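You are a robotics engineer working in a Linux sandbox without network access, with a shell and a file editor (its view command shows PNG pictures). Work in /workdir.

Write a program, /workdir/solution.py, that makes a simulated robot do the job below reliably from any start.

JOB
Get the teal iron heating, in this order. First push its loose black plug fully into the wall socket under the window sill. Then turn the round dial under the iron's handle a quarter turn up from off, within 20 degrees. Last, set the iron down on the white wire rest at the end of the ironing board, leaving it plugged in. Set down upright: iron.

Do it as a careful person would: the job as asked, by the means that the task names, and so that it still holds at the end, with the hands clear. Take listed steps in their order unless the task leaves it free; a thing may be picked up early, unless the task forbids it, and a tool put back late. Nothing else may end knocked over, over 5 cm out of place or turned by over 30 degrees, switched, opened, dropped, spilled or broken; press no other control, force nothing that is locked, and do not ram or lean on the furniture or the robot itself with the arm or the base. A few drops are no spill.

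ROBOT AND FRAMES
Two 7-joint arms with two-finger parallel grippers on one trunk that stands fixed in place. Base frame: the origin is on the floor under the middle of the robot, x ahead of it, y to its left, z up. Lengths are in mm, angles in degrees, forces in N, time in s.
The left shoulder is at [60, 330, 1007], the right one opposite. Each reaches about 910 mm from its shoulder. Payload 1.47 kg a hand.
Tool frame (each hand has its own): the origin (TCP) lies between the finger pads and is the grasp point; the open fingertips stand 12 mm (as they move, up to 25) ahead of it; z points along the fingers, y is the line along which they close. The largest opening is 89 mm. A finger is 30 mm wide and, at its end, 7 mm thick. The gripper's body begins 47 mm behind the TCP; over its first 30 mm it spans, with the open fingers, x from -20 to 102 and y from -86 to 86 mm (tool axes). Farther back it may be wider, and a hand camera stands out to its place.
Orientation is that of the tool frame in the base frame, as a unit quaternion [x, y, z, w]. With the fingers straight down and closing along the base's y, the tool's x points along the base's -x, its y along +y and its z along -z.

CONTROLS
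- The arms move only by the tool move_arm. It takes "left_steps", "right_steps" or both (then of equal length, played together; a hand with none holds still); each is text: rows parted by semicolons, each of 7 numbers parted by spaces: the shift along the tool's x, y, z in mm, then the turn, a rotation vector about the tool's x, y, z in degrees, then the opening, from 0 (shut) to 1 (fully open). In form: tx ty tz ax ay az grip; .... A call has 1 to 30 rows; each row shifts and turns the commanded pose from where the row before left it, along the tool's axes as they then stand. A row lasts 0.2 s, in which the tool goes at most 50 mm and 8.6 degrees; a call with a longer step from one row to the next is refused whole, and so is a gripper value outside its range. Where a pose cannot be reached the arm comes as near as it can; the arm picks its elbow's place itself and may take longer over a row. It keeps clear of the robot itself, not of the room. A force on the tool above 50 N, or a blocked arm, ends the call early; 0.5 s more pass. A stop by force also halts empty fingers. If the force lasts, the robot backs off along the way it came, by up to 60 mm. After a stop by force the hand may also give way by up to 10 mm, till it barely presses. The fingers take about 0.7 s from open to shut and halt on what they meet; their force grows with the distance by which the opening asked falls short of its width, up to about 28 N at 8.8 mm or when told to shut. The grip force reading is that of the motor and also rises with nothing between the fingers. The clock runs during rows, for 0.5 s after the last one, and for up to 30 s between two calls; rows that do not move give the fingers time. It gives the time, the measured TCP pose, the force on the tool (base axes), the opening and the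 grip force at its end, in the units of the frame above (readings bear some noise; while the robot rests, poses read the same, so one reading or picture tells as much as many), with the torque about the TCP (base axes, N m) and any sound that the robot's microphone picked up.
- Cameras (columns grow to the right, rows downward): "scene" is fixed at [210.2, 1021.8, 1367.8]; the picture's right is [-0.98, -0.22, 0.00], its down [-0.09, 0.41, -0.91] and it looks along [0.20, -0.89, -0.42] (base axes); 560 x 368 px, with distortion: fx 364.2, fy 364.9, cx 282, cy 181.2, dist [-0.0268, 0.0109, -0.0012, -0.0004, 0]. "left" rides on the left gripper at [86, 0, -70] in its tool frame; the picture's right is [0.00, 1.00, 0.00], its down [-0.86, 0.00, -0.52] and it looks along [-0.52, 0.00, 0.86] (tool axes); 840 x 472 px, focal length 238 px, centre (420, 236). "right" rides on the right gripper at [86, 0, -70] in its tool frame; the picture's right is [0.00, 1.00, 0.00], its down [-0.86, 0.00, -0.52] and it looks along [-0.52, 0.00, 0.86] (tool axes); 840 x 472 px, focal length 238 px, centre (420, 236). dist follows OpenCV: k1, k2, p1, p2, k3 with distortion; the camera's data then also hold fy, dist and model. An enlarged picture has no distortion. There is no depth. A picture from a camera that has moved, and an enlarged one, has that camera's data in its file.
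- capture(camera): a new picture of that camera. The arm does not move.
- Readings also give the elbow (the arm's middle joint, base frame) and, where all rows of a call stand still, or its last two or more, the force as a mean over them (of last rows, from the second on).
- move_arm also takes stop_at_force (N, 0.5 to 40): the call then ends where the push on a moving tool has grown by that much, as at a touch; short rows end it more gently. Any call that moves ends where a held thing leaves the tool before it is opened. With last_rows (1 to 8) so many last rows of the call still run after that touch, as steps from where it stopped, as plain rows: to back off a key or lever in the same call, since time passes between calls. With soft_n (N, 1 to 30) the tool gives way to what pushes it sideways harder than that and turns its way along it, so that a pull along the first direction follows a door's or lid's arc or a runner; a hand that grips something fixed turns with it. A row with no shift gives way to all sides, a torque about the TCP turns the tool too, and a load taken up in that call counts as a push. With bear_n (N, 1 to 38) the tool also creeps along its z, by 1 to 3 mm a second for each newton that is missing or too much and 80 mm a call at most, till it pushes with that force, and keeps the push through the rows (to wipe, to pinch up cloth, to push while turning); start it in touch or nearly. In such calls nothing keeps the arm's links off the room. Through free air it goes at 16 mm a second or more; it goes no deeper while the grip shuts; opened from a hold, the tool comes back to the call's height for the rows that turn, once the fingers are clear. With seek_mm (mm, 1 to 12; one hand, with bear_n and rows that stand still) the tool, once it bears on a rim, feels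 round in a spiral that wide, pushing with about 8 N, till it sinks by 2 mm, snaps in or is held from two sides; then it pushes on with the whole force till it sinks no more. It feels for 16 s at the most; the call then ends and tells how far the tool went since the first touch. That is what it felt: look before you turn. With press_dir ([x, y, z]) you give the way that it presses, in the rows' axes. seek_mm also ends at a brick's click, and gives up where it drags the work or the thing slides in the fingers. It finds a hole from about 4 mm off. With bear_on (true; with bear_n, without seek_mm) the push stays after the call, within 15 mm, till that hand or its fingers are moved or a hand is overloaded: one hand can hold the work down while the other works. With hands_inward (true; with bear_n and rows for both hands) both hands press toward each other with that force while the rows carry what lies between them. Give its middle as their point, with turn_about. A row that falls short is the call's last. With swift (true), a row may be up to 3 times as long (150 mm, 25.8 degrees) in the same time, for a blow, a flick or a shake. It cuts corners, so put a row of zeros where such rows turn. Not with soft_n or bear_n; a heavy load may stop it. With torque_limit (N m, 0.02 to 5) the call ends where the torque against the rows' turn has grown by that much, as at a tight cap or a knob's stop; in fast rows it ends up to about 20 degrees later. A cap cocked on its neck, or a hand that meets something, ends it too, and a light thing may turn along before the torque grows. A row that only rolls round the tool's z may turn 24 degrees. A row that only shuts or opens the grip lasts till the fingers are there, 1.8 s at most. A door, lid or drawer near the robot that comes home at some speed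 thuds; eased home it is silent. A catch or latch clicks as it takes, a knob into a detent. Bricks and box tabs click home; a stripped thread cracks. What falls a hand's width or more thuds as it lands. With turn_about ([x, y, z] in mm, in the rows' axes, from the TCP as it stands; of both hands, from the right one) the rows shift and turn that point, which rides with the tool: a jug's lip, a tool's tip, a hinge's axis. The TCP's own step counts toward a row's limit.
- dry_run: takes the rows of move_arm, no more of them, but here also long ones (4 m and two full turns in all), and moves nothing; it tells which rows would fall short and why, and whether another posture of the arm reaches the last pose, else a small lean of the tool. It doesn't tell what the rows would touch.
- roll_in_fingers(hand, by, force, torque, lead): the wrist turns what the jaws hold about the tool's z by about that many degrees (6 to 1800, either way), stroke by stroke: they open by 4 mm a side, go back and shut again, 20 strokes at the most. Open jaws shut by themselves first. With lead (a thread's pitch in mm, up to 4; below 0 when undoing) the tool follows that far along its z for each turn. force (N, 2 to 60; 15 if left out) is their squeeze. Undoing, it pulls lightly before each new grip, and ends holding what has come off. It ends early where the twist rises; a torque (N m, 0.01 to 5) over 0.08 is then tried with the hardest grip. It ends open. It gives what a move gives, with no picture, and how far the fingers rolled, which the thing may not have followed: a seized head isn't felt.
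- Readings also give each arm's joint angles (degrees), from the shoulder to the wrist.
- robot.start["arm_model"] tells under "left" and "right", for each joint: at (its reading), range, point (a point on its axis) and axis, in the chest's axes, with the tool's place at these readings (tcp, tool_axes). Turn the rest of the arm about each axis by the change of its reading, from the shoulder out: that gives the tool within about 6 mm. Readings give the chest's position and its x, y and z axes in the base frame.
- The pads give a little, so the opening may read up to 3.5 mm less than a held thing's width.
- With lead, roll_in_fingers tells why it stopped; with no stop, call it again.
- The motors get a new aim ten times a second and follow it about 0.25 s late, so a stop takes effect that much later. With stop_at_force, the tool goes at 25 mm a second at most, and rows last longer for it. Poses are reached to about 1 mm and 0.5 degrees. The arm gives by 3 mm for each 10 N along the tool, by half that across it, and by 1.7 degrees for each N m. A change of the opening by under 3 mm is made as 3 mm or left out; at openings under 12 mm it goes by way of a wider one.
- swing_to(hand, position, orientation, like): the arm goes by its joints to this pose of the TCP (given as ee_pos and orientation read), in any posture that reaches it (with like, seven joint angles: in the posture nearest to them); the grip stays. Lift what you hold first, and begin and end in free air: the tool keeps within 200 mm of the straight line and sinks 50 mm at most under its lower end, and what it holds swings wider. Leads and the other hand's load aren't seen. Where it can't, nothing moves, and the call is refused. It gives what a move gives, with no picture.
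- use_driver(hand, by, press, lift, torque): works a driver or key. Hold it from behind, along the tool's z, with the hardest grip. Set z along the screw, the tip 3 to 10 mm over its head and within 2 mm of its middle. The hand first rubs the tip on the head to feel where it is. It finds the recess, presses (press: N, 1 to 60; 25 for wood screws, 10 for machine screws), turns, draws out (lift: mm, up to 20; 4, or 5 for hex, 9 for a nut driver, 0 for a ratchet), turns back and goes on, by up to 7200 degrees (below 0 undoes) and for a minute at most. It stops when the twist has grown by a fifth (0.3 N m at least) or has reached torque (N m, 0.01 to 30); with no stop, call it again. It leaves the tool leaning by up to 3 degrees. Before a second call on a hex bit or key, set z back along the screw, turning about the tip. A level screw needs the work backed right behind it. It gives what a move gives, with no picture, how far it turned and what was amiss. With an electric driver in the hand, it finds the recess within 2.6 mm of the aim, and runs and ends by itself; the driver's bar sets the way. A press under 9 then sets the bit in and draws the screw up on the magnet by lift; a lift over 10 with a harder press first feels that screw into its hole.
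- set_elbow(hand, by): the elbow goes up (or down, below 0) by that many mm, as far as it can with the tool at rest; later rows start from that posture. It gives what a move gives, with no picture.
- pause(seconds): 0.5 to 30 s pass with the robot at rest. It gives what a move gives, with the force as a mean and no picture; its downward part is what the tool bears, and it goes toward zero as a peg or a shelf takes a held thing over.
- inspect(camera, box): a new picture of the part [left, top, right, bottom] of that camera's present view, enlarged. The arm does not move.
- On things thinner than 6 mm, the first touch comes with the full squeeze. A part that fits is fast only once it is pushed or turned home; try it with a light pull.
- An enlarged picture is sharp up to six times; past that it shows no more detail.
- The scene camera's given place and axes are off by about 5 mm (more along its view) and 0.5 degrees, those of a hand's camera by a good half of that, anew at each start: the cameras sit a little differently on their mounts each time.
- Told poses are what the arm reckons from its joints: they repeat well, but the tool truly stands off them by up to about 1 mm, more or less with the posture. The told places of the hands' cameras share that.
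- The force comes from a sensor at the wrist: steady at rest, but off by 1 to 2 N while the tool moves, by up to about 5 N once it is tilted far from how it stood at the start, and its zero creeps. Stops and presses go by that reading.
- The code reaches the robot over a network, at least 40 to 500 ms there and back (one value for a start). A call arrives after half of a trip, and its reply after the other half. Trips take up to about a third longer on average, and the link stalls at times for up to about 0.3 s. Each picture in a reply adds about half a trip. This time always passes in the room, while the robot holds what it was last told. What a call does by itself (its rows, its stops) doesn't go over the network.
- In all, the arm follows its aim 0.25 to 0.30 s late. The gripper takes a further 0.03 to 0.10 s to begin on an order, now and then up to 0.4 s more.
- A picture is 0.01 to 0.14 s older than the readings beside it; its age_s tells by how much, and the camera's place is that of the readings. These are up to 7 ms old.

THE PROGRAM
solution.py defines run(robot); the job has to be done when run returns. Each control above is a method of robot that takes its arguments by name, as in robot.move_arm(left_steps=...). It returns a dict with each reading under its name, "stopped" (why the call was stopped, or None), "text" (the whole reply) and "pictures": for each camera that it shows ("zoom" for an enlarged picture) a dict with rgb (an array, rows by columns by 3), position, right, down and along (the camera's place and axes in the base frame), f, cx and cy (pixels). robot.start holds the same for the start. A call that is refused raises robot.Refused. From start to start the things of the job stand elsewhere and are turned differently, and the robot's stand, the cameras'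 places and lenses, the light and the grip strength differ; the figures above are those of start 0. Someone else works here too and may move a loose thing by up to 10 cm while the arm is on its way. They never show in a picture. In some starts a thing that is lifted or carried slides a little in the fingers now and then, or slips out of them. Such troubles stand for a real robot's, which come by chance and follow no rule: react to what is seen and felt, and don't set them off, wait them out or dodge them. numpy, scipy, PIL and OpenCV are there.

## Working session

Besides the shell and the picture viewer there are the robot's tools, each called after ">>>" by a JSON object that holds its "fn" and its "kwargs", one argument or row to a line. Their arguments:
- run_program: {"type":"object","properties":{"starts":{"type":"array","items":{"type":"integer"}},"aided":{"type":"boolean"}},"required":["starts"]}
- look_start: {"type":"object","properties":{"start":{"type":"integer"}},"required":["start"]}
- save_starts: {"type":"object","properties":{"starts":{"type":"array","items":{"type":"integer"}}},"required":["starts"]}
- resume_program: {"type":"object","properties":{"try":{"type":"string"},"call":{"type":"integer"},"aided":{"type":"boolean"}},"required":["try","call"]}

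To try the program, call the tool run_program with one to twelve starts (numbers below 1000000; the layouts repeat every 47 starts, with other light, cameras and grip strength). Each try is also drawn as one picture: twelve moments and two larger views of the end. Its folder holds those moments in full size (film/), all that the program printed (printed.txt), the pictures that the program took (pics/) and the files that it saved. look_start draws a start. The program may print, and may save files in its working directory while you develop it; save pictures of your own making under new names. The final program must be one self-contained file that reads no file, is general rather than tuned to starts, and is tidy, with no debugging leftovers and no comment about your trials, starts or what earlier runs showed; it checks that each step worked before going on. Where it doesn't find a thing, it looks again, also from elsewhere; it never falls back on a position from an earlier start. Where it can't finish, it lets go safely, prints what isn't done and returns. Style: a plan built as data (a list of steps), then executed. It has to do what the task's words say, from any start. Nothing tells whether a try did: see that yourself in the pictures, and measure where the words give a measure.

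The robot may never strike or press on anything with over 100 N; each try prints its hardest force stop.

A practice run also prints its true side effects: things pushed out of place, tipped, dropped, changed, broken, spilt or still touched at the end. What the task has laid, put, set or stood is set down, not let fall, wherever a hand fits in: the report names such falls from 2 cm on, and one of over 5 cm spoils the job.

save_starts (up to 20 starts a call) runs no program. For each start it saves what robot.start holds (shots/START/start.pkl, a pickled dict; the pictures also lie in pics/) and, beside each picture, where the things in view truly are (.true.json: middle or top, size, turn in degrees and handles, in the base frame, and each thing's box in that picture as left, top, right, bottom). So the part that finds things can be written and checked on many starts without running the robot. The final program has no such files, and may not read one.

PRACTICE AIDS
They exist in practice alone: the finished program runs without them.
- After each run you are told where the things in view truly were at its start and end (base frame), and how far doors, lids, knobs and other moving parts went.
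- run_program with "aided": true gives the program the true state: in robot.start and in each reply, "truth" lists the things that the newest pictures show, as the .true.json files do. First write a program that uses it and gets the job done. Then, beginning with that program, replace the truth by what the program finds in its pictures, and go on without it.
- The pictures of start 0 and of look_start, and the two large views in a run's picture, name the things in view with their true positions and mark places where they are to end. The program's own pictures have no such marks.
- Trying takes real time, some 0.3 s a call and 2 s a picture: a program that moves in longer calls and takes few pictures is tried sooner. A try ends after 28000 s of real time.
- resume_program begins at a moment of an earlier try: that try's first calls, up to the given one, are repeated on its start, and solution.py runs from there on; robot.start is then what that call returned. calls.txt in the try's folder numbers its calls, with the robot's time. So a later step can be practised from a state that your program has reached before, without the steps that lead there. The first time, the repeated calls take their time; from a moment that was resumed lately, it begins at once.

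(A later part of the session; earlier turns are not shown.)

```bash
cd /workdir && cat dev/src/40_find.py
```

```text
# ---------------------------------------------------------------- finding the things

def mirrored(points):
    return np.vstack([points, np.array(points) * [1, -1, 1]])


def largest_patch(mask):
    count, labels, stats, centres = cv2.connectedComponentsWithStats(mask.astype(np.uint8))
    if count < 2:
        return 0, None
    best = 1 + stats[1:, cv2.CC_STAT_AREA].argmax()
    return stats[best, cv2.CC_STAT_AREA], centres[best]


def hue(view, first, second):
    """How much stronger one colour channel is than another, against the picture's usual cast."""
    ratio = np.log((view.smooth[..., first] + 8) / (view.smooth[..., second] + 8))
    return ratio - np.median(ratio[view.grey > np.percentile(view.grey, 60)])


# The iron's frame: origin under its middle, x from the nose to the heel, z up.
DIAL = np.array([15.0, 0, 74])
DIAL_RADIUS, DIAL_HEIGHT, HANDLE_RADIUS = 20.8, 10.3, 15.0
HANDLE = np.array([[-68.5, 0, 69], [-58, 0, 109], [-42, 0, 123], [79.5, 0, 132], [114.5, 0, 115], [122, 0, 76]])
SOLE = mirrored([[-131, 1, 1], [-110, 14, 1], [-70, 28, 1], [-20, 42, 1], [40, 50, 1], [100, 54, 1], [140, 55, 1]])
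IRON_BACK = mirrored([[-119, 2, 48], [-60, 12.5, 70], [15, 22, 74], [137, 40, 70]])
IRON_PARTS = [Part(np.vstack([SOLE, SOLE + 23 * Z, IRON_BACK]), 1, spacing=6),
              Part(DIAL + np.vstack([circle(DIAL_RADIUS - 2, z) for z in (1.6, 6.2)]), 2, layer=1),
              *(Part(HANDLE[k:k + 2], radius, spacing=5, layer=2) for k, radius in enumerate((18, 18, 15.2, 16, 16)))]
trace_iron = tracer(IRON_PARTS)
STANDING = (20, 20, 20, 0.01, 0.01, 20)


def teal(view):
    green = hue(view, 1, 0)
    return (green > 0.22) & (hue(view, 1, 2) > -0.35 * green) & (view.open > 0)


def find_iron(views, level=None):
    """The pose of the iron on its sole, or None. One view will do where the sole's `level` is known."""
    masks = [teal(view) for view in views]
    patches = [(view, largest_patch(cv2.dilate(mask.astype(np.uint8), np.ones((9, 9)))))
               for view, mask in zip(views, masks)]
    patches = [(view, centre) for view, (area, centre) in patches if area > 800]
    if len(patches) < (2 if level is None else 1):
        return None
    if level is None:
        middle = meeting_point([v.eye for v, _ in patches], [v.rays(c) for v, c in patches])[0] - 35 * Z
    else:
        middle = np.mean([v.on_plane(c, (level + 35) * Z) for v, c in patches], 0) - 35 * Z

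    def overlap(pose):
        """How well the body covers the teal pixels, and the handle leaves them free."""
        total = 0
        for view, mask in zip(views, masks):
            drawn = np.zeros(mask.shape, np.uint8)
            cv2.fillConvexPoly(drawn, cv2.convexHull(view.project(pose.of(IRON_PARTS[0].corners)).astype(np.int32)), 1)
            width = int(2 * HANDLE_RADIUS * view.pixels_per_mm(pose.of(HANDLE[2])))
            cv2.polylines(drawn, [view.project(pose.of(HANDLE)).astype(np.int32)], False, 0, int(np.clip(width, 1, 200)))
            drawn = (drawn > 0) & (view.open > 0)
            total += np.count_nonzero(drawn & mask) / max(np.count_nonzero(drawn | mask), 1)
        return total / len(views)

    guesses = [Pose(middle, turn(yaw * Z)) @ Pose(-30 * X, np.eye(3)) for yaw in range(0, 360, 12)]
    spread = STANDING if level is None else (20, 20, 1, *STANDING[3:])
    nudges = [Pose(way * X, np.eye(3)) for way in (-12, 12)] + [Pose(way * Y, np.eye(3)) for way in (-6, 6)]
    nudges += [Pose(0 * X, turn(way * Z)) for way in (-4, 4)]
    nudges += [Pose(way * Z, np.eye(3)) for way in (-8, 8) if level is None]
    fits = []
    for guess in sorted(guesses, key=overlap)[-4:]:
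        for _ in range(12):
            better = max([guess] + [guess @ nudge for nudge in nudges], key=overlap)
            if better is guess:
                break
            guess = better
        fits.append(fit_outline(views, trace_iron, guess, (10, 7, 5, 3, 2.5, 2), spread, play=0.5))
    best = max(fits, key=lambda fit: overlap(fit.pose) + fit.marks.mean())
    return best.pose if overlap(best.pose) > 0.5 and best.marks.mean() > 0.25 else None


def iron_distance(iron, points):
    points = iron.local(points)
    boxes = ([-133, -35, 0], [0, 35, 70]), ([-60, -57, 0], [142, 57, 70]), ([-88, -20, 0], [140, 20, 152])
    return np.min([box_distance(points, *box) for box in boxes], 0)


def dial_angle(views, iron):
    """How far the dial's white pointer stands clockwise from off, which is towards the nose; or None."""
    angles = np.arange(0, 360, 2)
    ways = circle(1, count=len(angles)) * [-1, 1, 1]
    spokes = DIAL + DIAL_HEIGHT * Z + np.arange(9, 18)[:, None, None] * ways
    lines = spokes + np.array([-1, 0, 1])[:, None, None, None] * Z
    found = []
    for view in views:
        white = np.log(view.smooth[..., 0] + 25)
        middle, left, right = (view.sample(white, iron.of(lines + aside * np.cross(Z, ways))) for aside in (0, -3, 3))
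        marks = np.sort(middle - np.maximum(left, right), 1)[:, :6].mean(1) * [[0.9], [1], [0.9]]
        hidden = ~view.shows(iron.of(spokes))
        for part in IRON_PARTS[2:]:
            hidden |= part.covers(iron.local(view.eye), spokes.reshape(-1, 3)).reshape(hidden.shape)
        marks = np.where(hidden.mean(0) > 0.3, 0, marks.max(0))
        found.append((marks.max(), angles[marks.argmax()]))
    mark, best = max(found)
    near = [best + wrap(angle - best) for other, angle in found if other > mark / 2 and abs(wrap(angle - best)) < 20]
    return wrap(np.mean(near) - 135) + 135 if mark > 0.15 else None


# The board's frame: origin in the middle of its top, x towards the wall, y towards the rest.
BOARD_HALF_WIDTH, BOARD_END = 190.0, 496.0
BOARD_RIM = np.array([[s * x, y, 0.0] for s in (-1, 1) for x, y in (
    (12, -612), (40, -596), (155, -328), (174, -272), (180, -225), (180, 462), (173, 479), (156, 486))])
BOARD_PART = Part(np.vstack([BOARD_RIM - 10 * Z, BOARD_RIM - 22 * Z]), 10, spacing=12, layer=1)
REST = np.array([0.0, 564, -19])
REST_PARTS = [Part([[-115, 619, -23.5], [115, 619, -23.5]], 4.5, -1, 6),
              *(Part([[x, 500, -22], [x, 612, -22]], 3, -1, 6) for x in (-100, -33.3, 33.3, 100))]


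def find_board(views, iron):
    """The pose of the board that the iron stands on, or None."""
    level = iron.place[2]
    offsets = grid(np.arange(-170, 171, 5), np.arange(-400, 561, 5), [0])
    rim, outward = BOARD_PART.outline(5000 * Z)
    guesses = []
    for yaw in (-8, -4, 0, 4, 8):
        axes, evidence = turn(yaw * Z), 0
        places = (iron.place + offsets)[:, None] + (rim[::5] @ axes.T) * [1, 1, 0] - 5 * Z
        for view in views:
            inner, outer = (view.sample(view.smooth, places + side * outward[::5] @ axes.T) + 30 for side in (-8, 8))
            evidence = evidence + (np.minimum(norm(np.log(inner / outer)), 0.4) * view.shows(places)).sum(1)
        guesses.append(Pose(np.r_[iron.place[:2] + offsets[evidence.argmax(), :2], level], axes))
    fits = [fit_outline(views, tracer([BOARD_PART]), guess, (20, 14, 10, 6, 4, 3), (30, 30, 3, 0.01, 0.01, 10))
            for guess in guesses]
    best = max(fits, key=lambda fit: fit.marks.sum())
    return best.pose if best.marks.mean() > 0.3 else None


def fit_rest(views, board):
    """The board's pose as the wires of its rest show it, or None."""
    fit = fit_outline(views, tracer([BOARD_PART] + REST_PARTS), board, (8, 5, 3, 2, 2), (6, 6, 2, 0.01, 0.01, 0.3))
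    wires = fit.marks[fit.parts > 0]
    return fit.pose if len(wires) > 40 and wires.mean() > 0.3 else None


def board_margin(points):
    """How far points of the board's frame lie inside its rim, seen from above."""
    start, _, normal = BOARD_PART.sides(1e6 * Z)
    return BOARD_PART.radius - (points[..., :2] @ normal[:, :2].T - (start * normal)[:, :2].sum(1)).max(-1)


def board_spots(board, height, inset, step):
    spots = grid(np.arange(-220, 221, step), np.arange(-640, 521, step), [height])
    return board.of(spots[board_margin(spots) > inset])


def find_reel(views, board):
    """The foot of the warm-coloured thread reel on the board, or None."""
    spots = board_spots(board, 25, 20, 4)
    marks = np.array([np.where(view.shows(spots), view.sample(cv2.blur(hue(view, 0, 2), (9, 9)), spots), np.nan)
                      for view in views])
    warmth = np.nan_to_num(np.fmin.reduce(marks))
    if warmth.max() < 0.3:
        return None
    near = (warmth > 0.7 * warmth.max()) & (norm(spots - spots[warmth.argmax()]) < 30)
    return spots[near].mean(0) - 25 * Z


# The plug's frame: origin in the middle of its body, x along the row of pins, the cord
# leaving along -y and the pins along -z.
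PLUG_HALF, PLUG_ROUNDING = np.array([17.6, 19.65, 11.5]), 5.1
PLUG_WIDTH, PLUG_LENGTH, PLUG_FRONT, PIN_LENGTH, PIN_SPACING = 36.0, 40.0, 12.0, 19.0, 19.0
PLUG_PARTS = [Part(grid([-1, 1], [-1, 1], [-1, 1]) * (PLUG_HALF - PLUG_ROUNDING), PLUG_ROUNDING, 1, 2.5),
              Part([[0, -20, 2], [0, -30, 2]], 5.3, 1),
              *(Part([[x, 0, -PLUG_FRONT], [x, 0, 2.2 - PLUG_FRONT - PIN_LENGTH]], 2.2)
                for x in (-PIN_SPACING / 2, PIN_SPACING / 2))]
trace_plug, trace_plug_body = tracer(PLUG_PARTS), tracer(PLUG_PARTS[:1])
trace_plug_finely = tracer([Part(part.corners, part.radius, part.tone, part.spacing / 2.5) for part in PLUG_PARTS])


def dark_lumps(views, spots):
    """For each spot: how much it looks like a dark thing of the plug's size."""
    marks = []
    for view in views:
        shade = np.log(view.smooth.mean(2) + 20)
        across = axes_along(spots.mean(0) - view.eye, np.array([0.8, 0.6, 0])).T
        inner = view.sample(shade, spots[:, None] + np.vstack([circle(13, count=10), circle(6, count=5)]) @ across)
        outer = view.sample(shade, spots[:, None] + circle(35, count=16) @ across)
        darker = np.sort(outer)[:, 1:11] - np.sort(inner)[:, 5:14].mean(1, keepdims=True)
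        marks.append(np.where(view.shows(spots), (np.clip(darker, -0.2, 0.3) + 0.15 * darker).mean(1), np.nan))
    return np.nan_to_num(np.fmax(marks, 0).sum(0) / np.maximum(np.isfinite(marks).sum(0), 1.5))


def plug_places(views, board, others):
    """Places on the board where the plug may lie, the likeliest first."""
    spots = board_spots(board, 25, -25, 4)
    spots = spots[others(spots) > 12]
    marks, places = dark_lumps(views, spots), []
    while marks.max() > 0.08 and len(places) < 3:
        places.append(spots[marks.argmax()])
        marks[norm(spots - places[-1]) < 50] = 0
    return places


def plug_bottom(pose, parts=PLUG_PARTS):
    return min(pose.of(part.corners)[:, 2].min() - part.radius for part in parts)


def plug_guesses(views, middle):
    """Poses of the plug's body, within 12 mm of `middle`, whose outlines suit the views best."""
    turns = Rotation.random(1500, random_state=1).as_matrix()
    sides = turns.transpose(0, 2, 1)
    half, shifts = PLUG_HALF - PLUG_ROUNDING, grid(*[np.arange(-10, 11, 2.5)] * 3)
    shifts = shifts[norm(shifts) < 12]
    evidence = np.zeros((len(turns), len(shifts)), np.float32)
    for view in views:
        across = axes_along(middle - view.eye, np.array([0.8, 0.6, 0]))
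        flat = middle + grid(np.arange(-48, 48), np.arange(-48, 48), [0]).reshape(96, 96, 3) @ across.T
        blurred = cv2.GaussianBlur(view.rgb, (0, 0), 0.5 * view.pixels_per_mm(middle))
        shade = np.log(view.sample(blurred, flat).mean(2) + 25)
        slope = np.stack([ndimage.gaussian_filter(shade, 1.3, order) for order in ((1, 0), (0, 1))], -1)
        size = norm(slope)[..., None]
        slope *= (view.shows(flat)[..., None] / (size + 0.05)).astype(np.float32)
        ways = circle(1, count=32)[:, :2]
        facing = np.clip(slope @ ways.T, 0, None) ** 2
        normals = unit(np.cross(sides, across[:, 2]))
        centres = np.einsum("nab,b,nbi->nai", np.sign(np.round(normals @ turns, 6)), half, sides) + PLUG_ROUNDING * normals
        length = half * norm(np.cross(sides, across[:, 2])) + 2
        moved = np.round(shifts @ across[:, :2]).astype(int) @ [96 * 32, 32]
        for side, share in itertools.product((-1, 1), (-0.8, 0, 0.8)):
            pixel = np.round((side * centres + share * half[:, None] * sides) @ across[:, :2]).astype(int) + 48
            index = pixel @ [96 * 32, 32] + (side * normals @ across[:, :2] @ ways.T).argmax(-1)
            evidence += np.einsum("na,nas->ns", length / length.sum(1, keepdims=True),
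                                  facing.ravel()[index[..., None] + moved])
    guesses = []
    for k in np.argsort(-evidence.max(1))[:150]:
        if all(abs(np.diag(turns[k].T @ other.axes)).min() < 0.95 for other in guesses):
            guesses.append(Pose(middle + shifts[evidence[k].argmax()], turns[k]))
    return guesses[:10]


def plug_merit(views, fit, level):
    """How well the boot and pins of a fit suit the pictures of a plug that lies at `level`."""
    pins = fit.pose.of(grid([-PIN_SPACING / 2, PIN_SPACING / 2], [0], np.arange(-28, -14, 2)))
    boot = fit.pose.of(grid([-3, 0, 3], [-24, -28, -32], [2]))
    boot_shows = boot[:, 2].mean() > level
    merit = 0.012 * boot_shows * (fit.marks[fit.parts == 1] - 0.35).sum() / len(views)
    merit += 0.008 * (fit.marks[fit.parts > 1] - 0.25).sum() / len(views)
    for view in views:
        shade = np.log(view.smooth.mean(2) + 20)
        body = np.median(view.sample(shade, fit.pose.of(grid([-10, 0, 10], [-12, 0, 12], [-5, 5]))))
        merit -= 0.3 * boot_shows * np.clip(view.sample(shade, boot) - body - 0.4, 0, 0.6).mean() / len(views)
        if fit.pose.local(view.eye)[2] < -PLUG_FRONT:
            merit += 0.1 * (np.clip(view.sample(shade, pins) - body, 0, 0.6).mean() - 0.3) / len(views)
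    afloat = max(plug_bottom(fit.pose) - level, level - plug_bottom(fit.pose, PLUG_PARTS[:1] + PLUG_PARTS[2:]))
    return merit - 0.02 * np.clip(afloat - 2.5, 0, 8)


def fit_plug(views, near, level):
    """The pose of the plug that lies about `near`, and the merit of that pose."""
    spots = near + grid(*[np.arange(-24, 25, 3)] * 3)
    marks = dark_lumps(views, spots)
    middle, bodies, distinct = spots[marks >= marks.max() - 0.02].mean(0), [], []
    for _ in range(2):
        bodies += [fit_outline(views, trace_plug_body, guess, (5, 4, 3, 2, 1.5, 1.2), play=0.5)
                   for guess in plug_guesses(views, middle)]
        bodies.sort(key=lambda fit: -fit.marks.mean())
        middle = bodies[0].pose.place
    for fit in bodies:
        if all(abs(np.diag(fit.pose.axes.T @ other.pose.axes)).min() < 0.99 for other in distinct):
            distinct.append(fit)
    fits = [(body, fit_outline(views, trace_plug, body.pose @ Pose(0 * X, turn(flip)), (1.5, 1.2), play=0.5))
            for body in distinct[:3] for flip in (0 * X, 180 * X, 180 * Y, 180 * Z)]
    merits = [body.marks.mean() + plug_merit(views, fit, level) for body, fit in fits]
    return fits[np.argmax(merits)][1].pose, max(merits)


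def fit_held_plug(view, expected):
    """The pose of the plug between the fingers, where it may have slid or swung from `expected`; or None."""
    def fit_from(y, z, pitch, slide=5.0):
        guess = expected @ Pose(np.array([0.0, y, z]), turn(pitch * X))
        spread = (0.7, slide, slide, 1.6 * slide, 0.7, 0.7)
        return fit_outline([view], trace_plug_finely, guess, (3, 2, 1.2, 0.8, 0.6), spread, faint=0.06)

    def merit(fit):
        distance, angle = fit.pose.gap(expected)
        return (fit.marks - 0.3).sum() - min(3 * distance + 0.3 * angle, 20)

    fits = [fit_from(0, 0, 0, slide) for slide in (0.7, 5)]
    if fits[1].marks.mean() < 0.75 or max(fits[1].pose.gap(expected)) > 3:
        fits += [fit_from(*guess) for guess in grid([-10, -5, 0, 5, 10], [-10, -5, 0, 5], [-20, -10, 0, 10, 20])]
    best = max(fits, key=merit)
    return best.pose if best.marks.mean() > 0.4 else None


def thin_dark_lines(view, near):
    """Where the picture shows something as thin and dark as the cord would be at `near`."""
    size = int(14 * view.pixels_per_mm(near)) | 1
    depth = cv2.morphologyEx(np.log(view.smooth.mean(2) + 20), cv2.MORPH_BLACKHAT, np.ones((size, size)))
    return (depth > 0.3).astype(np.float32)


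def cord_by_plug(views, plug):
    """Points in the air round the plug at which all views that see them show the cord."""
    spots = plug.place + grid(*[np.arange(-70, 71, 2.5)] * 2, np.arange(-15, 46, 2.5))
    spots = spots[box_distance(plug.local(spots), -PLUG_HALF, PLUG_HALF) > 3]
    witnesses, dark = 0, True
    for view in views:
        sees = view.shows(spots) & ~PLUG_PARTS[0].covers(plug.local(view.eye), plug.local(spots))
        witnesses, dark = witnesses + sees, dark & (~sees | (view.sample(thin_dark_lines(view, plug.place), spots) > 0.5))
    return spots[dark & (witnesses >= 2)]


def doubles_back(cord, plug):
    """Whether the cord turns round at the boot and runs on past the plug's free end."""
    return np.count_nonzero(plug.local(cord)[:, 1] > PLUG_HALF[1] + 6) > 30


def cord_behind_reel(views, board, reel):
    """Where the cord passes between the reel and the rest, or None if it does not."""
    foot = board.local(reel)
    ys = np.arange(foot[1] + 14, BOARD_END - 15)
    spots = board.of(grid(foot[0] + np.arange(-20, 21, 5), ys, [4]).reshape(9, -1, 3))
    for view in views:
        dark = view.sample(thin_dark_lines(view, reel), spots) * view.shows(spots) > 0.5
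        if dark.any(1).all():
            return spots[dark].mean(0)
    return None


# The socket's frame: origin on its face between the holes, y up and z out of the wall.
HOLES = np.array([[-PIN_SPACING / 2, 0, 0], [PIN_SPACING / 2, 0, 0]])
SOCKET_PARTS = [Part(circle(25.3, count=48), 0.1, 1, 4), Part(circle(24.2, count=48), 0.1, -1, 4),
                *(Part(hole + circle(2.9), 0.1, 1, 1) for hole in HOLES)]
trace_socket = tracer(SOCKET_PARTS, solid=False)
SEATED = Pose(PLUG_FRONT * Z, np.eye(3))


def socket_places(views, board):
    """Poses on a wall behind the board at which the views show two holes in a plate, the likeliest first."""
    axes, first = axes_along(-board.axes[:, 0], -board.axes[:, 1]), views[0]
    specks = cv2.morphologyEx(np.log(first.smooth.mean(2) + 20), cv2.MORPH_BLACKHAT, np.ones((7, 7))) * first.open
    peaks = np.argwhere((specks == ndimage.maximum_filter(specks, 5)) & (specks > 0.1))
    pixels = peaks[np.argsort(-specks[tuple(peaks.T)])[:400], ::-1]
    places = np.vstack([first.on_plane(pixels, board.of(depth * X), axes[:, 2]) for depth in range(220, 900, 3)])
    places = places[first.pose.local(places)[:, 2] > 0] - axes @ HOLES[0]
    face = np.vstack([circle(18, count=10), circle(33, count=12), [0 * X]])
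    marks = np.full(len(places), np.inf)
    for view in views:
        shade = np.log(view.smooth.mean(2) + 20)
        holes, around = (view.sample(shade, places[:, None] + points @ axes.T) for points in (HOLES, face))
        marks = np.minimum(marks, (around.min(1) - holes.max(1) - around.std(1)) * view.shows(places))
    found = []
    while len(places) and marks.max() > 0.04 and len(found) < 3:
        found.append(Pose(places[marks.argmax()], axes))
        marks[norm(places - found[-1].place) < 60] = 0
    return found


def fit_socket(views, guess, spread):
    """The socket's pose, within about `spread` of `guess`, or None."""
    reaches = [reach for reach in (8, 5, 3) if reach <= 2 * spread] + [2, 1.2, 0.8]
    fit = fit_outline(views, trace_socket, guess, reaches, (spread, spread, spread, 0.01, 0.3, 0.01), play=0.4, faint=0.07)
    return fit.pose if fit.marks.mean() > 0.35 else None


def socket_is_taken(views, socket):
    """Whether something dark covers the middle of the socket."""
    def shade(points):
        return np.median([view.sample(view.grey, socket.of(points)) for view in views])
    return shade(circle(5, PLUG_FRONT)) < 0.55 * shade(circle(36))


def hide_plug(view, plug):
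    view.hide(plug.of(grid([-1, 1], [-1, 1], [-1, 1]) * (PLUG_HALF + 2)))
    view.hide(plug.of(grid([-13, 13], [-3, 3], [-PLUG_FRONT, -PLUG_FRONT - PIN_LENGTH - 1])))


def plug_gap(views, socket):
    """The socket's pose and how far the plug in it stands out from its face, or None."""
    fits = [fit_outline(views, trace_plug_body, socket @ SEATED.ahead(gap), (3, 2, 1.5, 1.2), (3, 3, 3, 2, 2, 2), play=0.4)
            for gap in (0, 5, 10, 15)]
    plug = max(fits, key=lambda fit: fit.marks.mean())
    for view in views:
        view.hide(plug.pose.of(grid([-1, 1], [-1, 1], [-1, 1]) * (PLUG_HALF + 2)))
    socket = fit_socket(views, socket, 3)
    if socket is None or plug.marks.mean() < 0.35:
        return None
    return socket, socket.local(plug.pose.place)[2] - PLUG_FRONT
```

```bash
cd /workdir && cat dev/src/50_arm.py dev/src/60_room.py
```

```text
# ---------------------------------------------------------------- the arms

PICTURE_SIZE = np.array([840, 472])
REACHING_POSTURE = np.array([30.0, 55, 0, 65, -95, 25, 105])
LEAST_BEND = 32.0   # of the elbow's joint; from a straighter arm, the elbow may fold downwards


def between(start, goal, long_way=False, stride=120.0, swing=40.0):
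    """Poses that lead from `start` to `goal`; the tool rolls the short way round or the long way."""
    tilt = np.cross(start.axes[:, 2], goal.axes[:, 2])
    tilt = unit(tilt) * np.degrees(np.arctan2(norm(tilt), start.axes[:, 2] @ goal.axes[:, 2]))
    roll = turn_vector((turn(tilt) @ start.axes).T @ goal.axes)[2]
    if long_way:
        roll -= np.copysign(360, roll)
    shift = goal.place - start.place
    count = max(1, int(np.ceil(max(norm(shift) / stride, np.hypot(norm(tilt), roll) / swing) - 0.01)))
    return [Pose(start.place + share * shift, turn(share * tilt) @ start.axes @ turn(share * roll * Z))
            for share in np.arange(1, count + 1) / count]


def divided(poses, stride, swing):
    """The way through `poses`, without the first, in steps no longer than given."""
    return [pose for start, goal in zip(poses, poses[1:]) if max(start.gap(goal)) > 0.01
            for pose in between(start, goal, False, stride, swing)]


class Linkage:
    """An arm's joints, to foresee which postures a way asks for."""

    def __init__(self, model, chest):
        self.at, self.limits = np.array(model["at"]), np.array(model["range"]).T
        self.points, self.axes = chest + model["point"], unit(model["axis"])
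        self.tool = Pose(chest + model["tcp"], np.array(model["tool_axes"]).T)

    def posed(self, angles):
        """The tool's pose, and a point and the axis of each joint."""
        frame, points, axes = Pose(0 * X, np.eye(3)), [], []
        for point, axis, change in zip(self.points, self.axes, angles - self.at):
            rotation = turn(change * axis)
            frame = frame @ Pose(point - rotation @ point, rotation)
            points.append(frame.of(point))
            axes.append(frame.axes @ axis)
        return frame @ self.tool, np.array(points), np.array(axes)

    def solve(self, angles, pose, elbow_urge=0.02):
        """The posture near `angles` that brings the tool to `pose`, how far it misses, and its elbow and wrist."""
        for _ in range(10):
            tool, points, axes = self.posed(angles)
            miss = np.r_[pose.place - tool.place, 4 * turn_vector(pose.axes @ tool.axes.T)]
            if norm(miss) < 0.5:
                break
            slopes = np.hstack([np.radians(np.cross(axes, tool.place - points)), 4 * axes])
            wanted = np.clip(angles * [1, 1, 0, 1, 1, 1, 1], self.limits[0] + 6, self.limits[1] - 6)
            urge = 4.0 * (wanted != angles)
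            urge[2] = elbow_urge
            step = np.linalg.solve(slopes @ slopes.T + np.diag(urge + 0.1), slopes @ miss + urge * (wanted - angles))
            angles = np.clip(angles + step * min(1, 25 / abs(step).max()), *self.limits)
        return angles, norm(miss), points[[3, 5]]

    def follow(self, angles, poses):
        """How awkward it is to go through `poses` (inf if out of reach), and the elbow and wrist at each."""
        strain, joints = 0.0, []
        for pose in poses:
            angles, miss, elbow_and_wrist = self.solve(angles, pose)
            if miss > 8 or angles[3] < LEAST_BEND:
                return np.inf, []
            strain = max(strain, 3 * max(abs(angles[2]) - 25, 0) + 3 * max(abs(angles[6]) - 155, 0) + 20 * miss)
            joints.append(elbow_and_wrist)
        return strain, joints

    def reaching_out(self, pose):
        """As `solve`, for a hand that points away from the robot, with the elbow on top."""
        return self.solve(REACHING_POSTURE, pose, elbow_urge=10)

    def untwisted(self, angles):
        """As `solve`, for the tool's pose at `angles`, with the upper arm not rolled."""
        first, second, third = angles[:3]
        guess = np.r_[wrap(first + third), second * np.cos(np.radians(third)), 0, angles[3:]]
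        return self.solve(guess, self.posed(angles)[0], elbow_urge=10)


class Arm:
    """One arm with its gripper and camera. `readings` is shared by both arms."""

    def __init__(self, robot, side, readings):
        self.robot, self.side, self.readings = robot, side, readings
        self.linkage = Linkage(readings["arm_model"][side], np.array(readings["chest position"]))
        self.shoulder = self.linkage.points[0]
        self.asked, self.aimed = self.opening, self.pose
        self.times_blocked = self.snaps_heard = 0
        self.guard = {}   # options for all its moves
        self.correction = camera_correction(View(readings["pictures"][side]), self.opening)[0]
        self.first_view = hand_view(readings["pictures"][side], self.correction, self.opening)

    @property
    def pose(self):
        return Pose(self.reading("ee_pos"), Rotation.from_quat(self.reading("orientation")).as_matrix())

    @property
    def aim(self):
        """The pose that the next rows start from."""
        distance, angle = self.aimed.gap(self.pose)
        return self.aimed if distance < 2.5 and angle < 1.5 else self.pose

    @property
    def opening(self):
        return float(self.reading("grip_width"))

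    @property
    def force(self):
        return self.reading("ft_force")

    @property
    def angles(self):
        return self.reading("joint angles")

    def reading(self, name):
        return np.array(self.readings[f"{self.side}_{name}"], float)

    def call(self, control, **arguments):
        reply = getattr(self.robot, control)(**arguments)
        self.readings.update(reply)
        self.times_blocked += "blocked" in (reply.get("stopped") or "")
        self.snaps_heard += "snap" in reply["text"]
        return reply

    def steps(self, poses, start=None):
        """The rows that lead from the present aim through `poses`, as an argument of a call."""
        rows = []
        for before, pose in zip([start or self.aim] + poses, poses):
            step = before.inverse() @ pose
            rows.append([*step.place, *turn_vector(step.axes), min(self.asked / FULL_OPENING, 1)])
        return {f"{self.side}_steps": "; ".join(" ".join(f"{value:.4f}" for value in row) for row in rows)}

    def foresee(self, poses):
        return self.linkage.follow(self.angles, poses)

    def reaches(self, poses):
        try:
            return self.foresee(poses)[0] < np.inf and "fall short" not in self.robot.dry_run(**self.steps(poses[:30]))["text"]
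        except self.robot.Refused:
            return False

    def move(self, poses, stride=45.0, swing=8.0, **options):
        """Go through `poses`. Gives why the arm stopped early, or None."""
        way, stopped = divided([self.aim] + poses, stride, swing), None
        while way and not stopped:
            stopped = self.play(way[:30], **{**self.guard, **options})["stopped"]
            way = divided([self.aim] + way[30:], 49, 8.5)
        self.times_blocked += bool(stopped and self.guard and "stop_at_force" not in options)
        return stopped

    def go(self, poses, **options):
        """Go through `poses`, where nothing should be in the way."""
        stopped = self.move(poses, **options)
        distance, angle = self.pose.gap(poses[-1])
        if stopped or distance > 12 or angle > 6:
            raise Trouble(stopped or f"the {self.side} hand fell short")

    def lean(self, goal):
        """Aim at `goal` while something holds the hand back, and let the force settle."""
        return self.play([*divided([self.aimed, goal], 10, 3), goal, goal], self.aimed)["stopped"]

    def play(self, way, start=None, **options):
        reply = self.call("move_arm", **self.steps(way, start), **options)
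        self.aimed = self.pose if reply["stopped"] or "bear_n" in options else way[-1]
        return reply

    def swing(self, goal, posture):
        """Go by the joints to `goal`, and end near `posture`."""
        self.stay()
        reply = self.call("swing_to", hand=self.side, position=goal.place.tolist(),
                          orientation=Rotation.from_matrix(goal.axes).as_quat().tolist(), like=posture.tolist())
        self.aimed = goal
        if reply["stopped"]:
            raise Trouble(reply["stopped"])

    def swing_out(self, goal):
        """Swing to a pose that points away from the robot, and end with the elbow on top."""
        self.swing(goal, self.linkage.reaching_out(goal)[0])

    def stay(self, rows=1, **options):
        return self.play([self.aim] * rows, **options)

    def grip(self, opening):
        self.asked = opening
        self.stay()

    def would_see(self, pose, points):
        """The share of `points` that the camera shows past the open fingers, with the tool at `pose`."""
        return self.first_view.shows(self.first_view.pose.of((pose @ CAMERA).local(points))).mean()

    def view(self, point=None, radius=None):
        """A picture of the hand's camera: all of it, or enlarged round `point`."""
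        self.stay()
        if point is None:
            picture = self.call("capture", camera=self.side)["pictures"][self.side]
        else:
            seen = (self.pose @ CAMERA @ self.correction).local(point)
            focal = self.first_view.f
            size = PICTURE_SIZE * np.clip(2 * radius * focal * norm(seen) / seen[2] ** 2 / PICTURE_SIZE[1], 1 / 6, 1)
            corner = np.clip(seen[:2] / seen[2] * focal + (PICTURE_SIZE - size) / 2, 0, PICTURE_SIZE - size)
            box = [int(round(value)) for value in (*corner, *(corner + size))]
            picture = self.call("inspect", camera=self.side, box=box)["pictures"]["zoom"]
        return hand_view(picture, self.correction, self.opening)


# ---------------------------------------------------------------- ways through the room

TRAVEL_HEIGHTS = (0, 130, 260)


def hand_balls(opening):
    """Centres (in the tool's frame) and radii of balls that fill out the hand."""
    tip, y = fingertip(opening), opening / 2
    balls = [[x, y + 4, tip - 8, 8] for x in (-8, 8)]
    balls += [[0, y + 6, tip - 25, 16], [0, y + 16, tip - 48, 22], [0, 45, -68, 30], [0, 25, -105, 38],
              [0, 0, -145, 48], [0, 0, -195, 50], [0, 0, -245, 55],
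              [92, 0, -80, 28], [55, 0, -85, 22], [-42, 0, -105, 24]]
    balls = np.array(balls, float)
    balls = np.vstack([balls, balls * [1, -1, 1, 1]])
    return balls[:, :3], balls[:, 3]


class Room:
    """Where the things are, as far as they have been found."""

    def __init__(self):
        self.board = self.iron = self.reel = self.socket = None

    @property
    def level(self):
        return self.board.place[2] if self.board else 0

    def loose_distance(self, points):
        """How far points are from the iron and the reel."""
        distance = iron_distance(self.iron, points)
        if self.reel is not None:
            distance = np.minimum(distance, box_distance(points - self.reel, [-15, -15, 0], [15, 15, 40]))
        return distance

    def distance(self, points):
        """How far points are from all that is known."""
        if self.board is None:
            return np.full(points.shape[:-1], np.inf)
        over = self.board.local(points)
        beside = np.maximum(-board_margin(over), 0)
        distance = np.minimum(np.where(beside > 0, np.hypot(beside, np.maximum(over[..., 2], 0)), over[..., 2]),
                              self.loose_distance(points))
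        if self.socket is not None:
            before = self.socket.local(points)
            sill = box_distance(before, [-2000, 78, -100], [2000, 2000, 30])
            distance = np.minimum(distance, np.minimum(before[..., 2], sill))
        return distance

    def clearance(self, poses, opening):
        """The least gap that the hand leaves at each pose."""
        centres, radii = hand_balls(opening)
        return (self.distance(np.array([pose.of(centres) for pose in poses])) - radii).min(1)

    def forearm_clearance(self, joints):
        """The least gap that the forearm leaves between each pair of an elbow and a wrist."""
        elbows, wrists = np.array(joints).transpose(1, 0, 2)
        return self.distance(elbows + np.linspace(0, 1, 6)[:, None, None] * (wrists - elbows)).min(0) - 55

    def ways(self, arm, goal, then=(), heights=TRAVEL_HEIGHTS):
        """Clear ways to `goal` after which the arm can go on through `then`, each with its cost.

        A way rises to the lowest of `heights` over the board that clears everything.
        """
        start, opening = arm.aim, max(arm.asked, arm.opening)
        needed = min(15, *(self.clearance([start, goal], opening) - 1))
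        found = []
        for long_way in (False, True):
            for height in heights:
                up, over = (pose.shifted(max(self.level + height - pose.place[2], 0) * Z) for pose in (start, goal))
                way = [up, *between(up, over, long_way), goal]
                if self.clearance([start] + divided([start] + way, 25, 10), opening).min() < needed:
                    continue
                strain, joints = arm.foresee(way + divided([goal, *then], 120, 40))
                if joints and self.forearm_clearance(joints).min() >= min(needed, 0):
                    found.append((strain + sum(a.gap(b)[1] for a, b in zip([start] + way, way)) / 4, way))
                break
        return found

    def untwist(self, arm):
        """Bring a rolled upper arm back, so that the elbow is on top, if there is room for that."""
        if abs(arm.angles[2]) > 25:
            posture, miss, _ = arm.linkage.untwisted(arm.angles)
            poses = [arm.linkage.posed(angles)[0] for angles in np.linspace(arm.angles, posture, 12)]
            stray = max(pose.gap(poses[0])[0] for pose in poses)
            if miss < 1 and posture[3] > LEAST_BEND and stray < min(self.clearance([arm.pose], arm.opening)[0], 120):
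                with suppress(arm.robot.Refused):
                    arm.swing(arm.aim, posture)

    def travel(self, arm, choices, heights=TRAVEL_HEIGHTS, **options):
        """Take the arm to the easiest of `choices`, each (goal, poses to follow, extra cost). Gives its number."""
        self.untwist(arm)
        ways = [(cost + extra, number, way) for number, (goal, then, extra) in enumerate(choices)
                for cost, way in self.ways(arm, goal, then, heights)]
        for _, number, way in sorted(ways, key=lambda entry: entry[0])[:6]:
            if arm.reaches(way + divided([way[-1], *choices[number][1]], 400, 90)):
                arm.go(way, **options)
                return number
        return None


def camera_poses(eye, target):
    """Tool poses, with the fingers more or less down, whose camera stands at `eye` and has `target` in view."""
    towards = target - eye
    lean = max(np.degrees(np.arccos(-unit(towards)[2])) - 38, 0) * unit(np.cross(towards, Z))
    choices = [turn(lean) @ facing_down(heading(-towards) + roll) for roll in range(-105, 106, 35)]
    return [Pose(eye - axes @ CAMERA.place, axes) for axes in choices]


def ring(centre, bearings, distance, height):
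    return [centre + distance * turn(bearing * Z) @ X + height * Z for bearing in bearings]
```

```bash
cd /workdir && sed -n 1,380p dev/src/70_job.py
```

```text
# ---------------------------------------------------------------- the job

INSERTION_PITCHES = (22, 16, 28)   # how far the tool leans down from the plug's pins as it plugs in
PLUG_GRASP_DEPTH = 20.5            # from the TCP to the plug's middle
PLUG_LYING_TILTS = (28, 70)        # as it rests on its pins and boot, and from where it tips back to that
CORD_CLEARANCES = (150, 260)       # heights at which the cord under a held plug clears the board's edge
LINE_UP = 35.0                     # how far short of home the plug is lined up with the holes
CORD_PULL, FIRM_PUSH = 10.0, 44.0  # N
HANDLE_GRASP = np.array([10.0, 0, 129])
CARRY_HEIGHT = 18.0
QUARTER_TURN, STROKE = 90.0, 23.0


def plug_hold(pitch, side):
    """The tool's pose in the plug's frame, with the fingers closing along the row of pins."""
    axes = turn(-pitch * X) @ axes_along(-Z, side * Y)
    return Pose(0 * X, axes).ahead(-PLUG_GRASP_DEPTH)


def end_hold(side, roll):
    """The tool's pose in the plug's frame, with the fingers closing on its ends, beside the boot."""
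    axes = axes_along([-side, 0, -1], roll * np.array([-side, 0, 1.0]))
    return Pose(np.array([0, 0, 2.0]), axes).ahead(-7 - fingertip(PLUG_LENGTH))


def rear_hold(hold):
    """The same hold, with the fingertips just behind the plug's middle."""
    return hold.shifted((2.5 - hold.of(fingertip(PLUG_WIDTH) * Z)[2]) * Z)


def camera_side(hold):
    """1 if the plug goes in with its boot down by this hold, -1 if with its boot up."""
    return 1 if hold.axes[1, 0] > 0 else -1


def hold_width(hold):
    return PLUG_WIDTH if abs(hold.axes[0, 1]) > 0.7 else PLUG_LENGTH


def seated_tool(socket, hold):
    """The tool's pose, camera uppermost, once the plug that it holds by `hold` is home."""
    poses = [socket @ SEATED @ Pose(0 * X, turn(roll * Z)) @ hold for roll in (0, 180)]
    return max(poses, key=lambda pose: pose.axes[2, 0])


def is_firm(hold):
    """Whether this hold has enough of the plug's body between the pads, with the fingertips behind its front."""
    tip = hold.of(fingertip(PLUG_WIDTH) * Z)
    return -hold.axes[2, 2] > 0.7 and -9 < tip[2] < 5 and abs(tip[1]) < 15


def cord_under_fingers(cord, pose, opening):
    """How many points of the cord the fingers would press down or trap on their way along the tool to `pose`."""
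    x, y, z = pose.local(cord).T
    return np.count_nonzero((abs(x) < 17) & (abs(abs(y) - opening / 2) < 9) & (z < fingertip(opening)))


def passes_reel(way, reel, cord_margin):
    """Whether the iron keeps clear of the reel on this way, and so does the cord that stands out from its nose."""
    poses = divided(way, 15, 6)
    cord = np.array([turn(-bend * Z) @ (-reach * X) for reach in (200, 260, 320) for bend in (0, 15, 30, 45)])
    cord_gaps = [norm((pose.of(cord) - reel)[:, :2]).min() for pose in way[:1] + poses]
    return (min(iron_distance(pose, reel + 20 * Z) for pose in poses) > 28
            and min(cord_gaps) > min(cord_margin, cord_gaps[0] - 10))


def parking_place(arm):
    return arm.shoulder * [1, 1.3, 1] + [240, 0, 240]


def is_parked(arm):
    return norm(arm.pose.place - parking_place(arm)) < 20


class Job:
    def __init__(self, robot):
        readings = dict(robot.start)
        self.left, self.right = self.arms = [Arm(robot, side, readings) for side in ("left", "right")]
        self.room = Room()
        self.overviews = [arm.first_view for arm in self.arms]
        self.overviews_taken = 0
        self.lying = None              # how the plug lay before it was taken up
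        self.cord_loop = None          # where the cord passes behind the reel, if it does
        self.failed_approach = None    # the last way of reaching round the plug, unless it gave a hold
        self.plug_hold = None          # the arm that holds the plug, and its tool's pose in the plug's frame
        self.iron_hold = None          # the same for the iron
        self.gap = None                # how far the plug stands out of the socket, if it is in it
        self.plug_pressed = False      # whether it has since snapped in, or been pressed on its back
        self.snaps_before = 0
        self.sides = (1, -1)           # the ways round in which it may go in
        self.side = 1                  # the way round in which it was last put in
        self.dial = None

    # ---- moving and looking

    def travel(self, arm, goal, heights=TRAVEL_HEIGHTS, **options):
        if self.room.travel(arm, [(goal, [], 0)], heights, **options) is None:
            raise Trouble(f"the {arm.side} hand finds no way")

    def park(self, arm):
        if not is_parked(arm):
            arm.asked = FULL_OPENING
            choices = [(Pose(parking_place(arm), facing_down(way)), [], 0) for way in range(0, 360, 45)]
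            if self.room.travel(arm, choices) is None:
                raise Trouble(f"the {arm.side} hand finds no way up")

    def use(self, arm):
        """Make room for this arm."""
        self.park(self.left if arm is self.right else self.right)

    def nearest_arm(self, point):
        return min(self.arms, key=lambda arm: norm(point - arm.shoulder))

    def look(self, arm, target, radius, eyes, count, whole=False):
        """Pictures of what lies within `radius` of `target`, from the first `count` of `eyes` within reach."""
        self.use(arm)
        arm.asked, views = FULL_OPENING, []
        for eye in eyes:
            around = target + np.vstack([circle(share * radius, count=12) for share in (0.15, 0.4, 0.7)])
            shares = [(pose, arm.would_see(pose, around)) for pose in camera_poses(eye, target)]
            if self.room.travel(arm, [(pose, [], 400 * (1 - share)) for pose, share in shares if share > 0.8]) is not None:
                views.append(arm.view() if whole else arm.view(target, radius))
            if len(views) == count:
                return views
        raise Trouble(f"the {arm.side} hand finds too few places to look from")

    def overview(self):
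        """Wide pictures of the board from both hands, from other places each time."""
        views, self.overviews = self.overviews, None
        if views is None:
            self.overviews_taken += 1
            ahead, aside, up = ((330, 150, 1280), (420, 220, 1250), (270, 190, 1330))[self.overviews_taken % 3]
            for arm in sorted(self.arms, key=is_parked):
                arm.asked = FULL_OPENING
                side = np.sign(arm.shoulder[1])
                self.travel(arm, Pose(np.array([ahead, side * aside, up]), facing_down(180 + 15 * side)))
            views = [arm.view() for arm in self.arms]
        return views

    # ---- finding the way about

    def knows_room(self):
        return self.room.socket is not None

    def survey(self):
        room = self.room
        if room.board is None:
            views = self.overview()
            iron = find_iron(views)
            board = iron and find_board(views, iron)
            if board is None:
                raise Trouble("the iron on its board was not seen")
            room.iron, room.board = find_iron(views, board.place[2]) or iron, board
            room.reel = find_reel(views, board)
            self.overviews = views
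        for arm, along in ((self.left, 80), (self.left, 330), (self.right, -250)):
            target = room.board.of([500, along, 20])
            eyes = [room.board.of([130, along + aside, 250]) for aside in (150, -50, 50, -150)]
            for guess in socket_places(self.look(arm, target, 100, eyes, 2, whole=True), room.board):
                room.socket = fit_socket([arm.view(guess.place, 70)], guess, 8)
                if room.socket:
                    return
        raise Trouble("no socket was seen")

    def iron_leaves_room(self):
        """Whether the iron stands clear of where the wrist has to go for the socket."""
        way = self.way_in(seated_tool(self.room.socket, plug_hold(min(INSERTION_PITCHES) - 2, 1)))
        centres, radii = hand_balls(PLUG_WIDTH)
        return (iron_distance(self.room.iron, np.array([pose.of(centres) for pose in way])) - radii).min() > 3

    def shift_iron_aside(self):
        self.locate_iron()
        lifted = self.room.iron.shifted(CARRY_HEIGHT * Z)
        ways = [([lifted, lifted.shifted(-100 * self.room.board.axes[:, 1])], 0)]
        if not any(self.carry_iron(arm, ways, 0) for arm in (self.right, self.left)):
            raise Trouble("the iron is out of reach")
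        self.overviews = None

    # ---- the plug

    def plug_is_home(self):
        socket, self.gap = self.room.socket, None
        eyes = [socket.of([aside, 170, out]) for out, aside in ((210, -130), (230, 10), (260, -200), (300, -60))]
        views = self.look(self.left, socket.place, 60, eyes, 2)
        if socket_is_taken(views, socket):
            found = plug_gap(views, socket)
        else:
            socket = fit_socket(views, socket, 5)
            found = socket and (socket, None)
        if found is None:
            raise Trouble("the socket does not show clearly")
        self.room.socket, self.gap = found
        return self.gap is not None and self.gap < (2.2 if self.plug_pressed else 0.3)

    def plug_in(self):
        """Get the plug home from wherever it is. One that stays partly out when pressed is drawn, to be turned over."""
        if self.gap is not None:
            return self.draw_plug() if self.plug_pressed else self.press_plug()
        plug, cord = self.locate_plug()
        if len(self.sides) > 1 and doubles_back(cord, plug):
            self.sides = (-1,)
        arm = self.plugging_arm()
        if not self.pick_plug(arm, plug, cord, self.insertion_holds(arm)):
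            return self.relay_plug(plug, cord)
        for _ in range(5):
            if not self.can_insert(*self.plug_hold):
                self.regrasp_plug()
            elif self.insert_plug():
                return
        raise Trouble("the plug keeps shifting in the fingers")

    def can_push_to(self, arm, pose, bend=LEAST_BEND - 2):
        """Whether the arm reaches out to `pose` with its elbow bent, on top and clear of things."""
        angles, miss, joints = arm.linkage.reaching_out(pose)
        return miss < 1 and angles[3] > bend and self.room.forearm_clearance([joints])[0] > 0

    def pushing_room(self, arm, pose):
        """How far past `pose` the arm can push towards the wall."""
        depths = np.arange(21, -13, -1.5)
        return next((depth for depth in depths if self.can_push_to(arm, self.off_wall(pose, -depth))), -np.inf)

    def can_insert(self, arm, hold):
        """Whether the arm gets the pins well into the socket by this hold, under the sill and over the board."""
        seated = seated_tool(self.room.socket, hold)
        return (is_firm(hold) and seated.axes[2, 2] < -0.17 and self.pushing_room(arm, seated) > -9
                and self.room.clearance(self.way_in(seated), PLUG_WIDTH + 16).min() > -8)

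    def way_in(self, seated):
        return divided([self.before_socket(seated), self.off_wall(seated, LINE_UP), seated], 20, 10)

    def insertion_holds(self, arm):
        """The holds by which this arm can insert the plug, each with its cost."""
        holds = []
        for pitch in INSERTION_PITCHES:
            if self.can_insert(arm, plug_hold(pitch, 1)):
                room = self.pushing_room(arm, seated_tool(self.room.socket, plug_hold(pitch, 1)))
                cost = 3 * abs(pitch - INSERTION_PITCHES[0]) + 5 * max(14 - room, 0)
                holds += [(plug_hold(side * pitch, side), cost) for side in self.sides]
        return holds

    def plugging_arm(self):
        for arm in self.arms:
            if self.insertion_holds(arm):
                return arm
        raise Trouble("the socket is out of reach")

    def off_wall(self, pose, by):
        return pose.shifted(by * self.room.socket.axes[:, 2])

    def before_socket(self, pose):
        return self.off_wall(pose, 90).shifted(130 * Z)

    def face_socket(self, arm, pose):
        """Bring the hand before the socket, turned as at `pose`. It tips up over the board."""
        board = self.room.board
        above = board.of([90, board.local(pose.place)[1], 250])
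        self.travel(arm, Pose(above, facing_down(heading(pose.axes[:, 2]))), CORD_CLEARANCES, stride=35)
        arm.swing_out(Pose(above, pose.axes))
        arm.go([self.before_socket(pose)], stride=30)

    def leave_socket(self, arm):
        clear = self.off_wall(arm.aim, LINE_UP)
        if arm.angles[3] < LEAST_BEND - 6:
            arm.swing_out(clear)
        arm.go([clear, self.before_socket(arm.aim)], stride=25)

    def locate_plug(self):
        """The plug's pose, and points of the cord next to it."""
        room, overviews = self.room, self.overview()
        self.cord_loop = None if room.reel is None else cord_behind_reel(overviews, room.board, room.reel)
        for near in plug_places(overviews, room.board, room.loose_distance):
            arm = self.left if norm((near - self.left.shoulder)[:2]) < 690 else self.right
            bearings = heading(arm.shoulder - near) + np.array([70, 0, -70, 35, -35, 110, -110])
            views = self.look(arm, near, 55, ring(near, bearings, 190, 235), 3)
            plug, merit = fit_plug(views, near, room.level)
            if merit > 0.45:
                return plug, cord_by_plug(views, plug)
        raise Trouble("the plug was not seen")

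    def usable_holds(self, plug, holds):
        """Those of `holds` that leave the hand clear of things and above the plug, the easiest first."""
        tilts = [np.degrees(np.arccos(-(plug @ hold).axes[2, 2])) for hold, _ in holds]
        return sorted([(hold, cost + 2 * tilt) for (hold, cost), tilt in zip(holds, tilts)
                       if tilt < 65 and self.room.clearance([plug @ hold], hold_width(hold) + 12)[0] > 0],
                      key=lambda entry: entry[1])

    def pick_plug(self, arm, plug, cord, holds):
        """Take up the plug by the easiest of `holds`. False if the arm can manage none of them."""
        holds = self.usable_holds(plug, holds)
        if not holds:
            return False
        self.use(arm)
        arm.asked = hold_width(holds[0][0]) + 12
        chosen = self.room.travel(arm, [((plug @ hold).ahead(-55), [plug @ hold, (plug @ hold).shifted(80 * Z)], cost)
                                        for hold, cost in holds])
        if chosen is None:
            return False
        seen = fit_outline([arm.view(plug.place, 45)], trace_plug, plug, (4, 3, 2, 1.5, 1.2), (3, 3, 3, 3, 3, 3))
        if seen.marks.mean() < 0.35 or max(seen.pose.gap(plug)) > 7:
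            raise Trouble("the plug has moved")
        self.lying = seen.pose
        self.reach_round_plug(arm, cord, holds[chosen][0])
        self.lift_plug(arm, holds[chosen][0])
        self.failed_approach = None
        if self.cord_loop is not None:
            self.lift_cord_over_reel(arm)
        return True

    def reach_round_plug(self, arm, cord, hold):
        """Bring the fingers round the plug from above or, where the cord is in the way, from its free end."""
        grasp, sideways = self.lying @ hold, unit(np.cross(Z, self.lying.axes[:, 0]))
        beyond = grasp.shifted(np.copysign(50, sideways @ self.lying.axes[:, 1]) * sideways)
        from_above = cord_under_fingers(cord, grasp, arm.asked) + 100 * (self.failed_approach == "from above")
        from_end = cord_under_fingers(cord, beyond, 0) + 100 * (self.failed_approach == "from its end") + 5
        if (from_end < from_above and hold_width(hold) == PLUG_WIDTH
                and self.room.clearance([beyond], arm.asked)[0] > 0 and arm.reaches([beyond.ahead(-40), beyond])):
            self.failed_approach, arm.asked = "from its end", 0
            arm.go([beyond.ahead(-40)], stride=12)
            arm.go([beyond], stop_at_force=8)
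            arm.grip(PLUG_WIDTH + 10)
            arm.go([grasp], stop_at_force=8)
        else:
            self.failed_approach = "from above"
            arm.go([grasp.ahead(-35), grasp], stop_at_force=8)

    def grip_plug(self, arm, hold):
        arm.grip(0)
        if abs(arm.opening - hold_width(hold)) > 2.5:
            raise Trouble("the fingers did not close on the plug")
        self.plug_hold, arm.guard = (arm, hold), {"stop_at_force": CORD_PULL}

    def release_plug(self, play):
        """Open the fingers to `play` more than the plug's width."""
        arm, hold = self.plug_hold
        arm.grip(hold_width(hold) + play)
        self.plug_hold, arm.guard = None, {}

    def lift_plug(self, arm, hold):
        self.grip_plug(arm, hold)
        arm.go([arm.aim.shifted(80 * Z)], stride=25)
        if hold_width(hold) == PLUG_WIDTH:
            self.see_held_plug()

    def lift_cord_over_reel(self, arm):
        """Peel the cord off the board where it runs round the reel, and bring it down on the iron's side."""
        room = self.room
        for foot in (self.cord_loop, room.reel - 200 * room.board.axes[:, 1]):
            choices = [(Pose(np.r_[foot[:2], room.level + height], facing_down(heading(arm.aim.axes[:, 0]) + roll)),
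                        [], 2 * (420 - height)) for height in (420, 360) for roll in (0, -45, 45)]
            room.travel(arm, choices, heights=[0], stride=25)

    def see_held_plug(self, radius=45, beside=None):
        """Measure how the plug sits in the fingers. Gives the picture, which also shows `beside`."""
        arm, hold = self.plug_hold
        if arm.opening < PLUG_WIDTH - 10:
            raise Trouble("the plug slipped out")
        expected = arm.pose @ hold.inverse()
        view = arm.view(expected.place if beside is None else (2 * expected.place + beside) / 3, radius)
        plug = fit_held_plug(view, expected)
        if plug is None:
            raise Trouble("the plug does not show clearly in the fingers")
        self.plug_hold = arm, plug.inverse() @ arm.pose
        hide_plug(view, plug)
        return view

    def lying_poses(self, as_before):
        """Groups of poses in which to lay the plug: as it lay before, then pins down on free spots near by."""
        room = self.room
        if as_before and board_margin(room.board.local(self.lying.place)) > 25:
            yield [self.lying]
        spots = board_spots(room.board, 30, 80, 20)
        spots = spots[room.loose_distance(spots) > 90]
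        for tilt in PLUG_LYING_TILTS:
            for spot in sorted(spots, key=lambda spot: norm(spot - self.lying.place))[:28:9]:
                poses = [Pose(spot, turn(yaw * Z) @ turn(tilt * X)) for yaw in range(0, 360, 20)]
                yield [pose.shifted((room.level - plug_bottom(pose)) * Z) for pose in poses]

    def lower_plug(self, as_before=True):
        """Bring the held plug down on the board so that it can be taken up to be plugged in.
```

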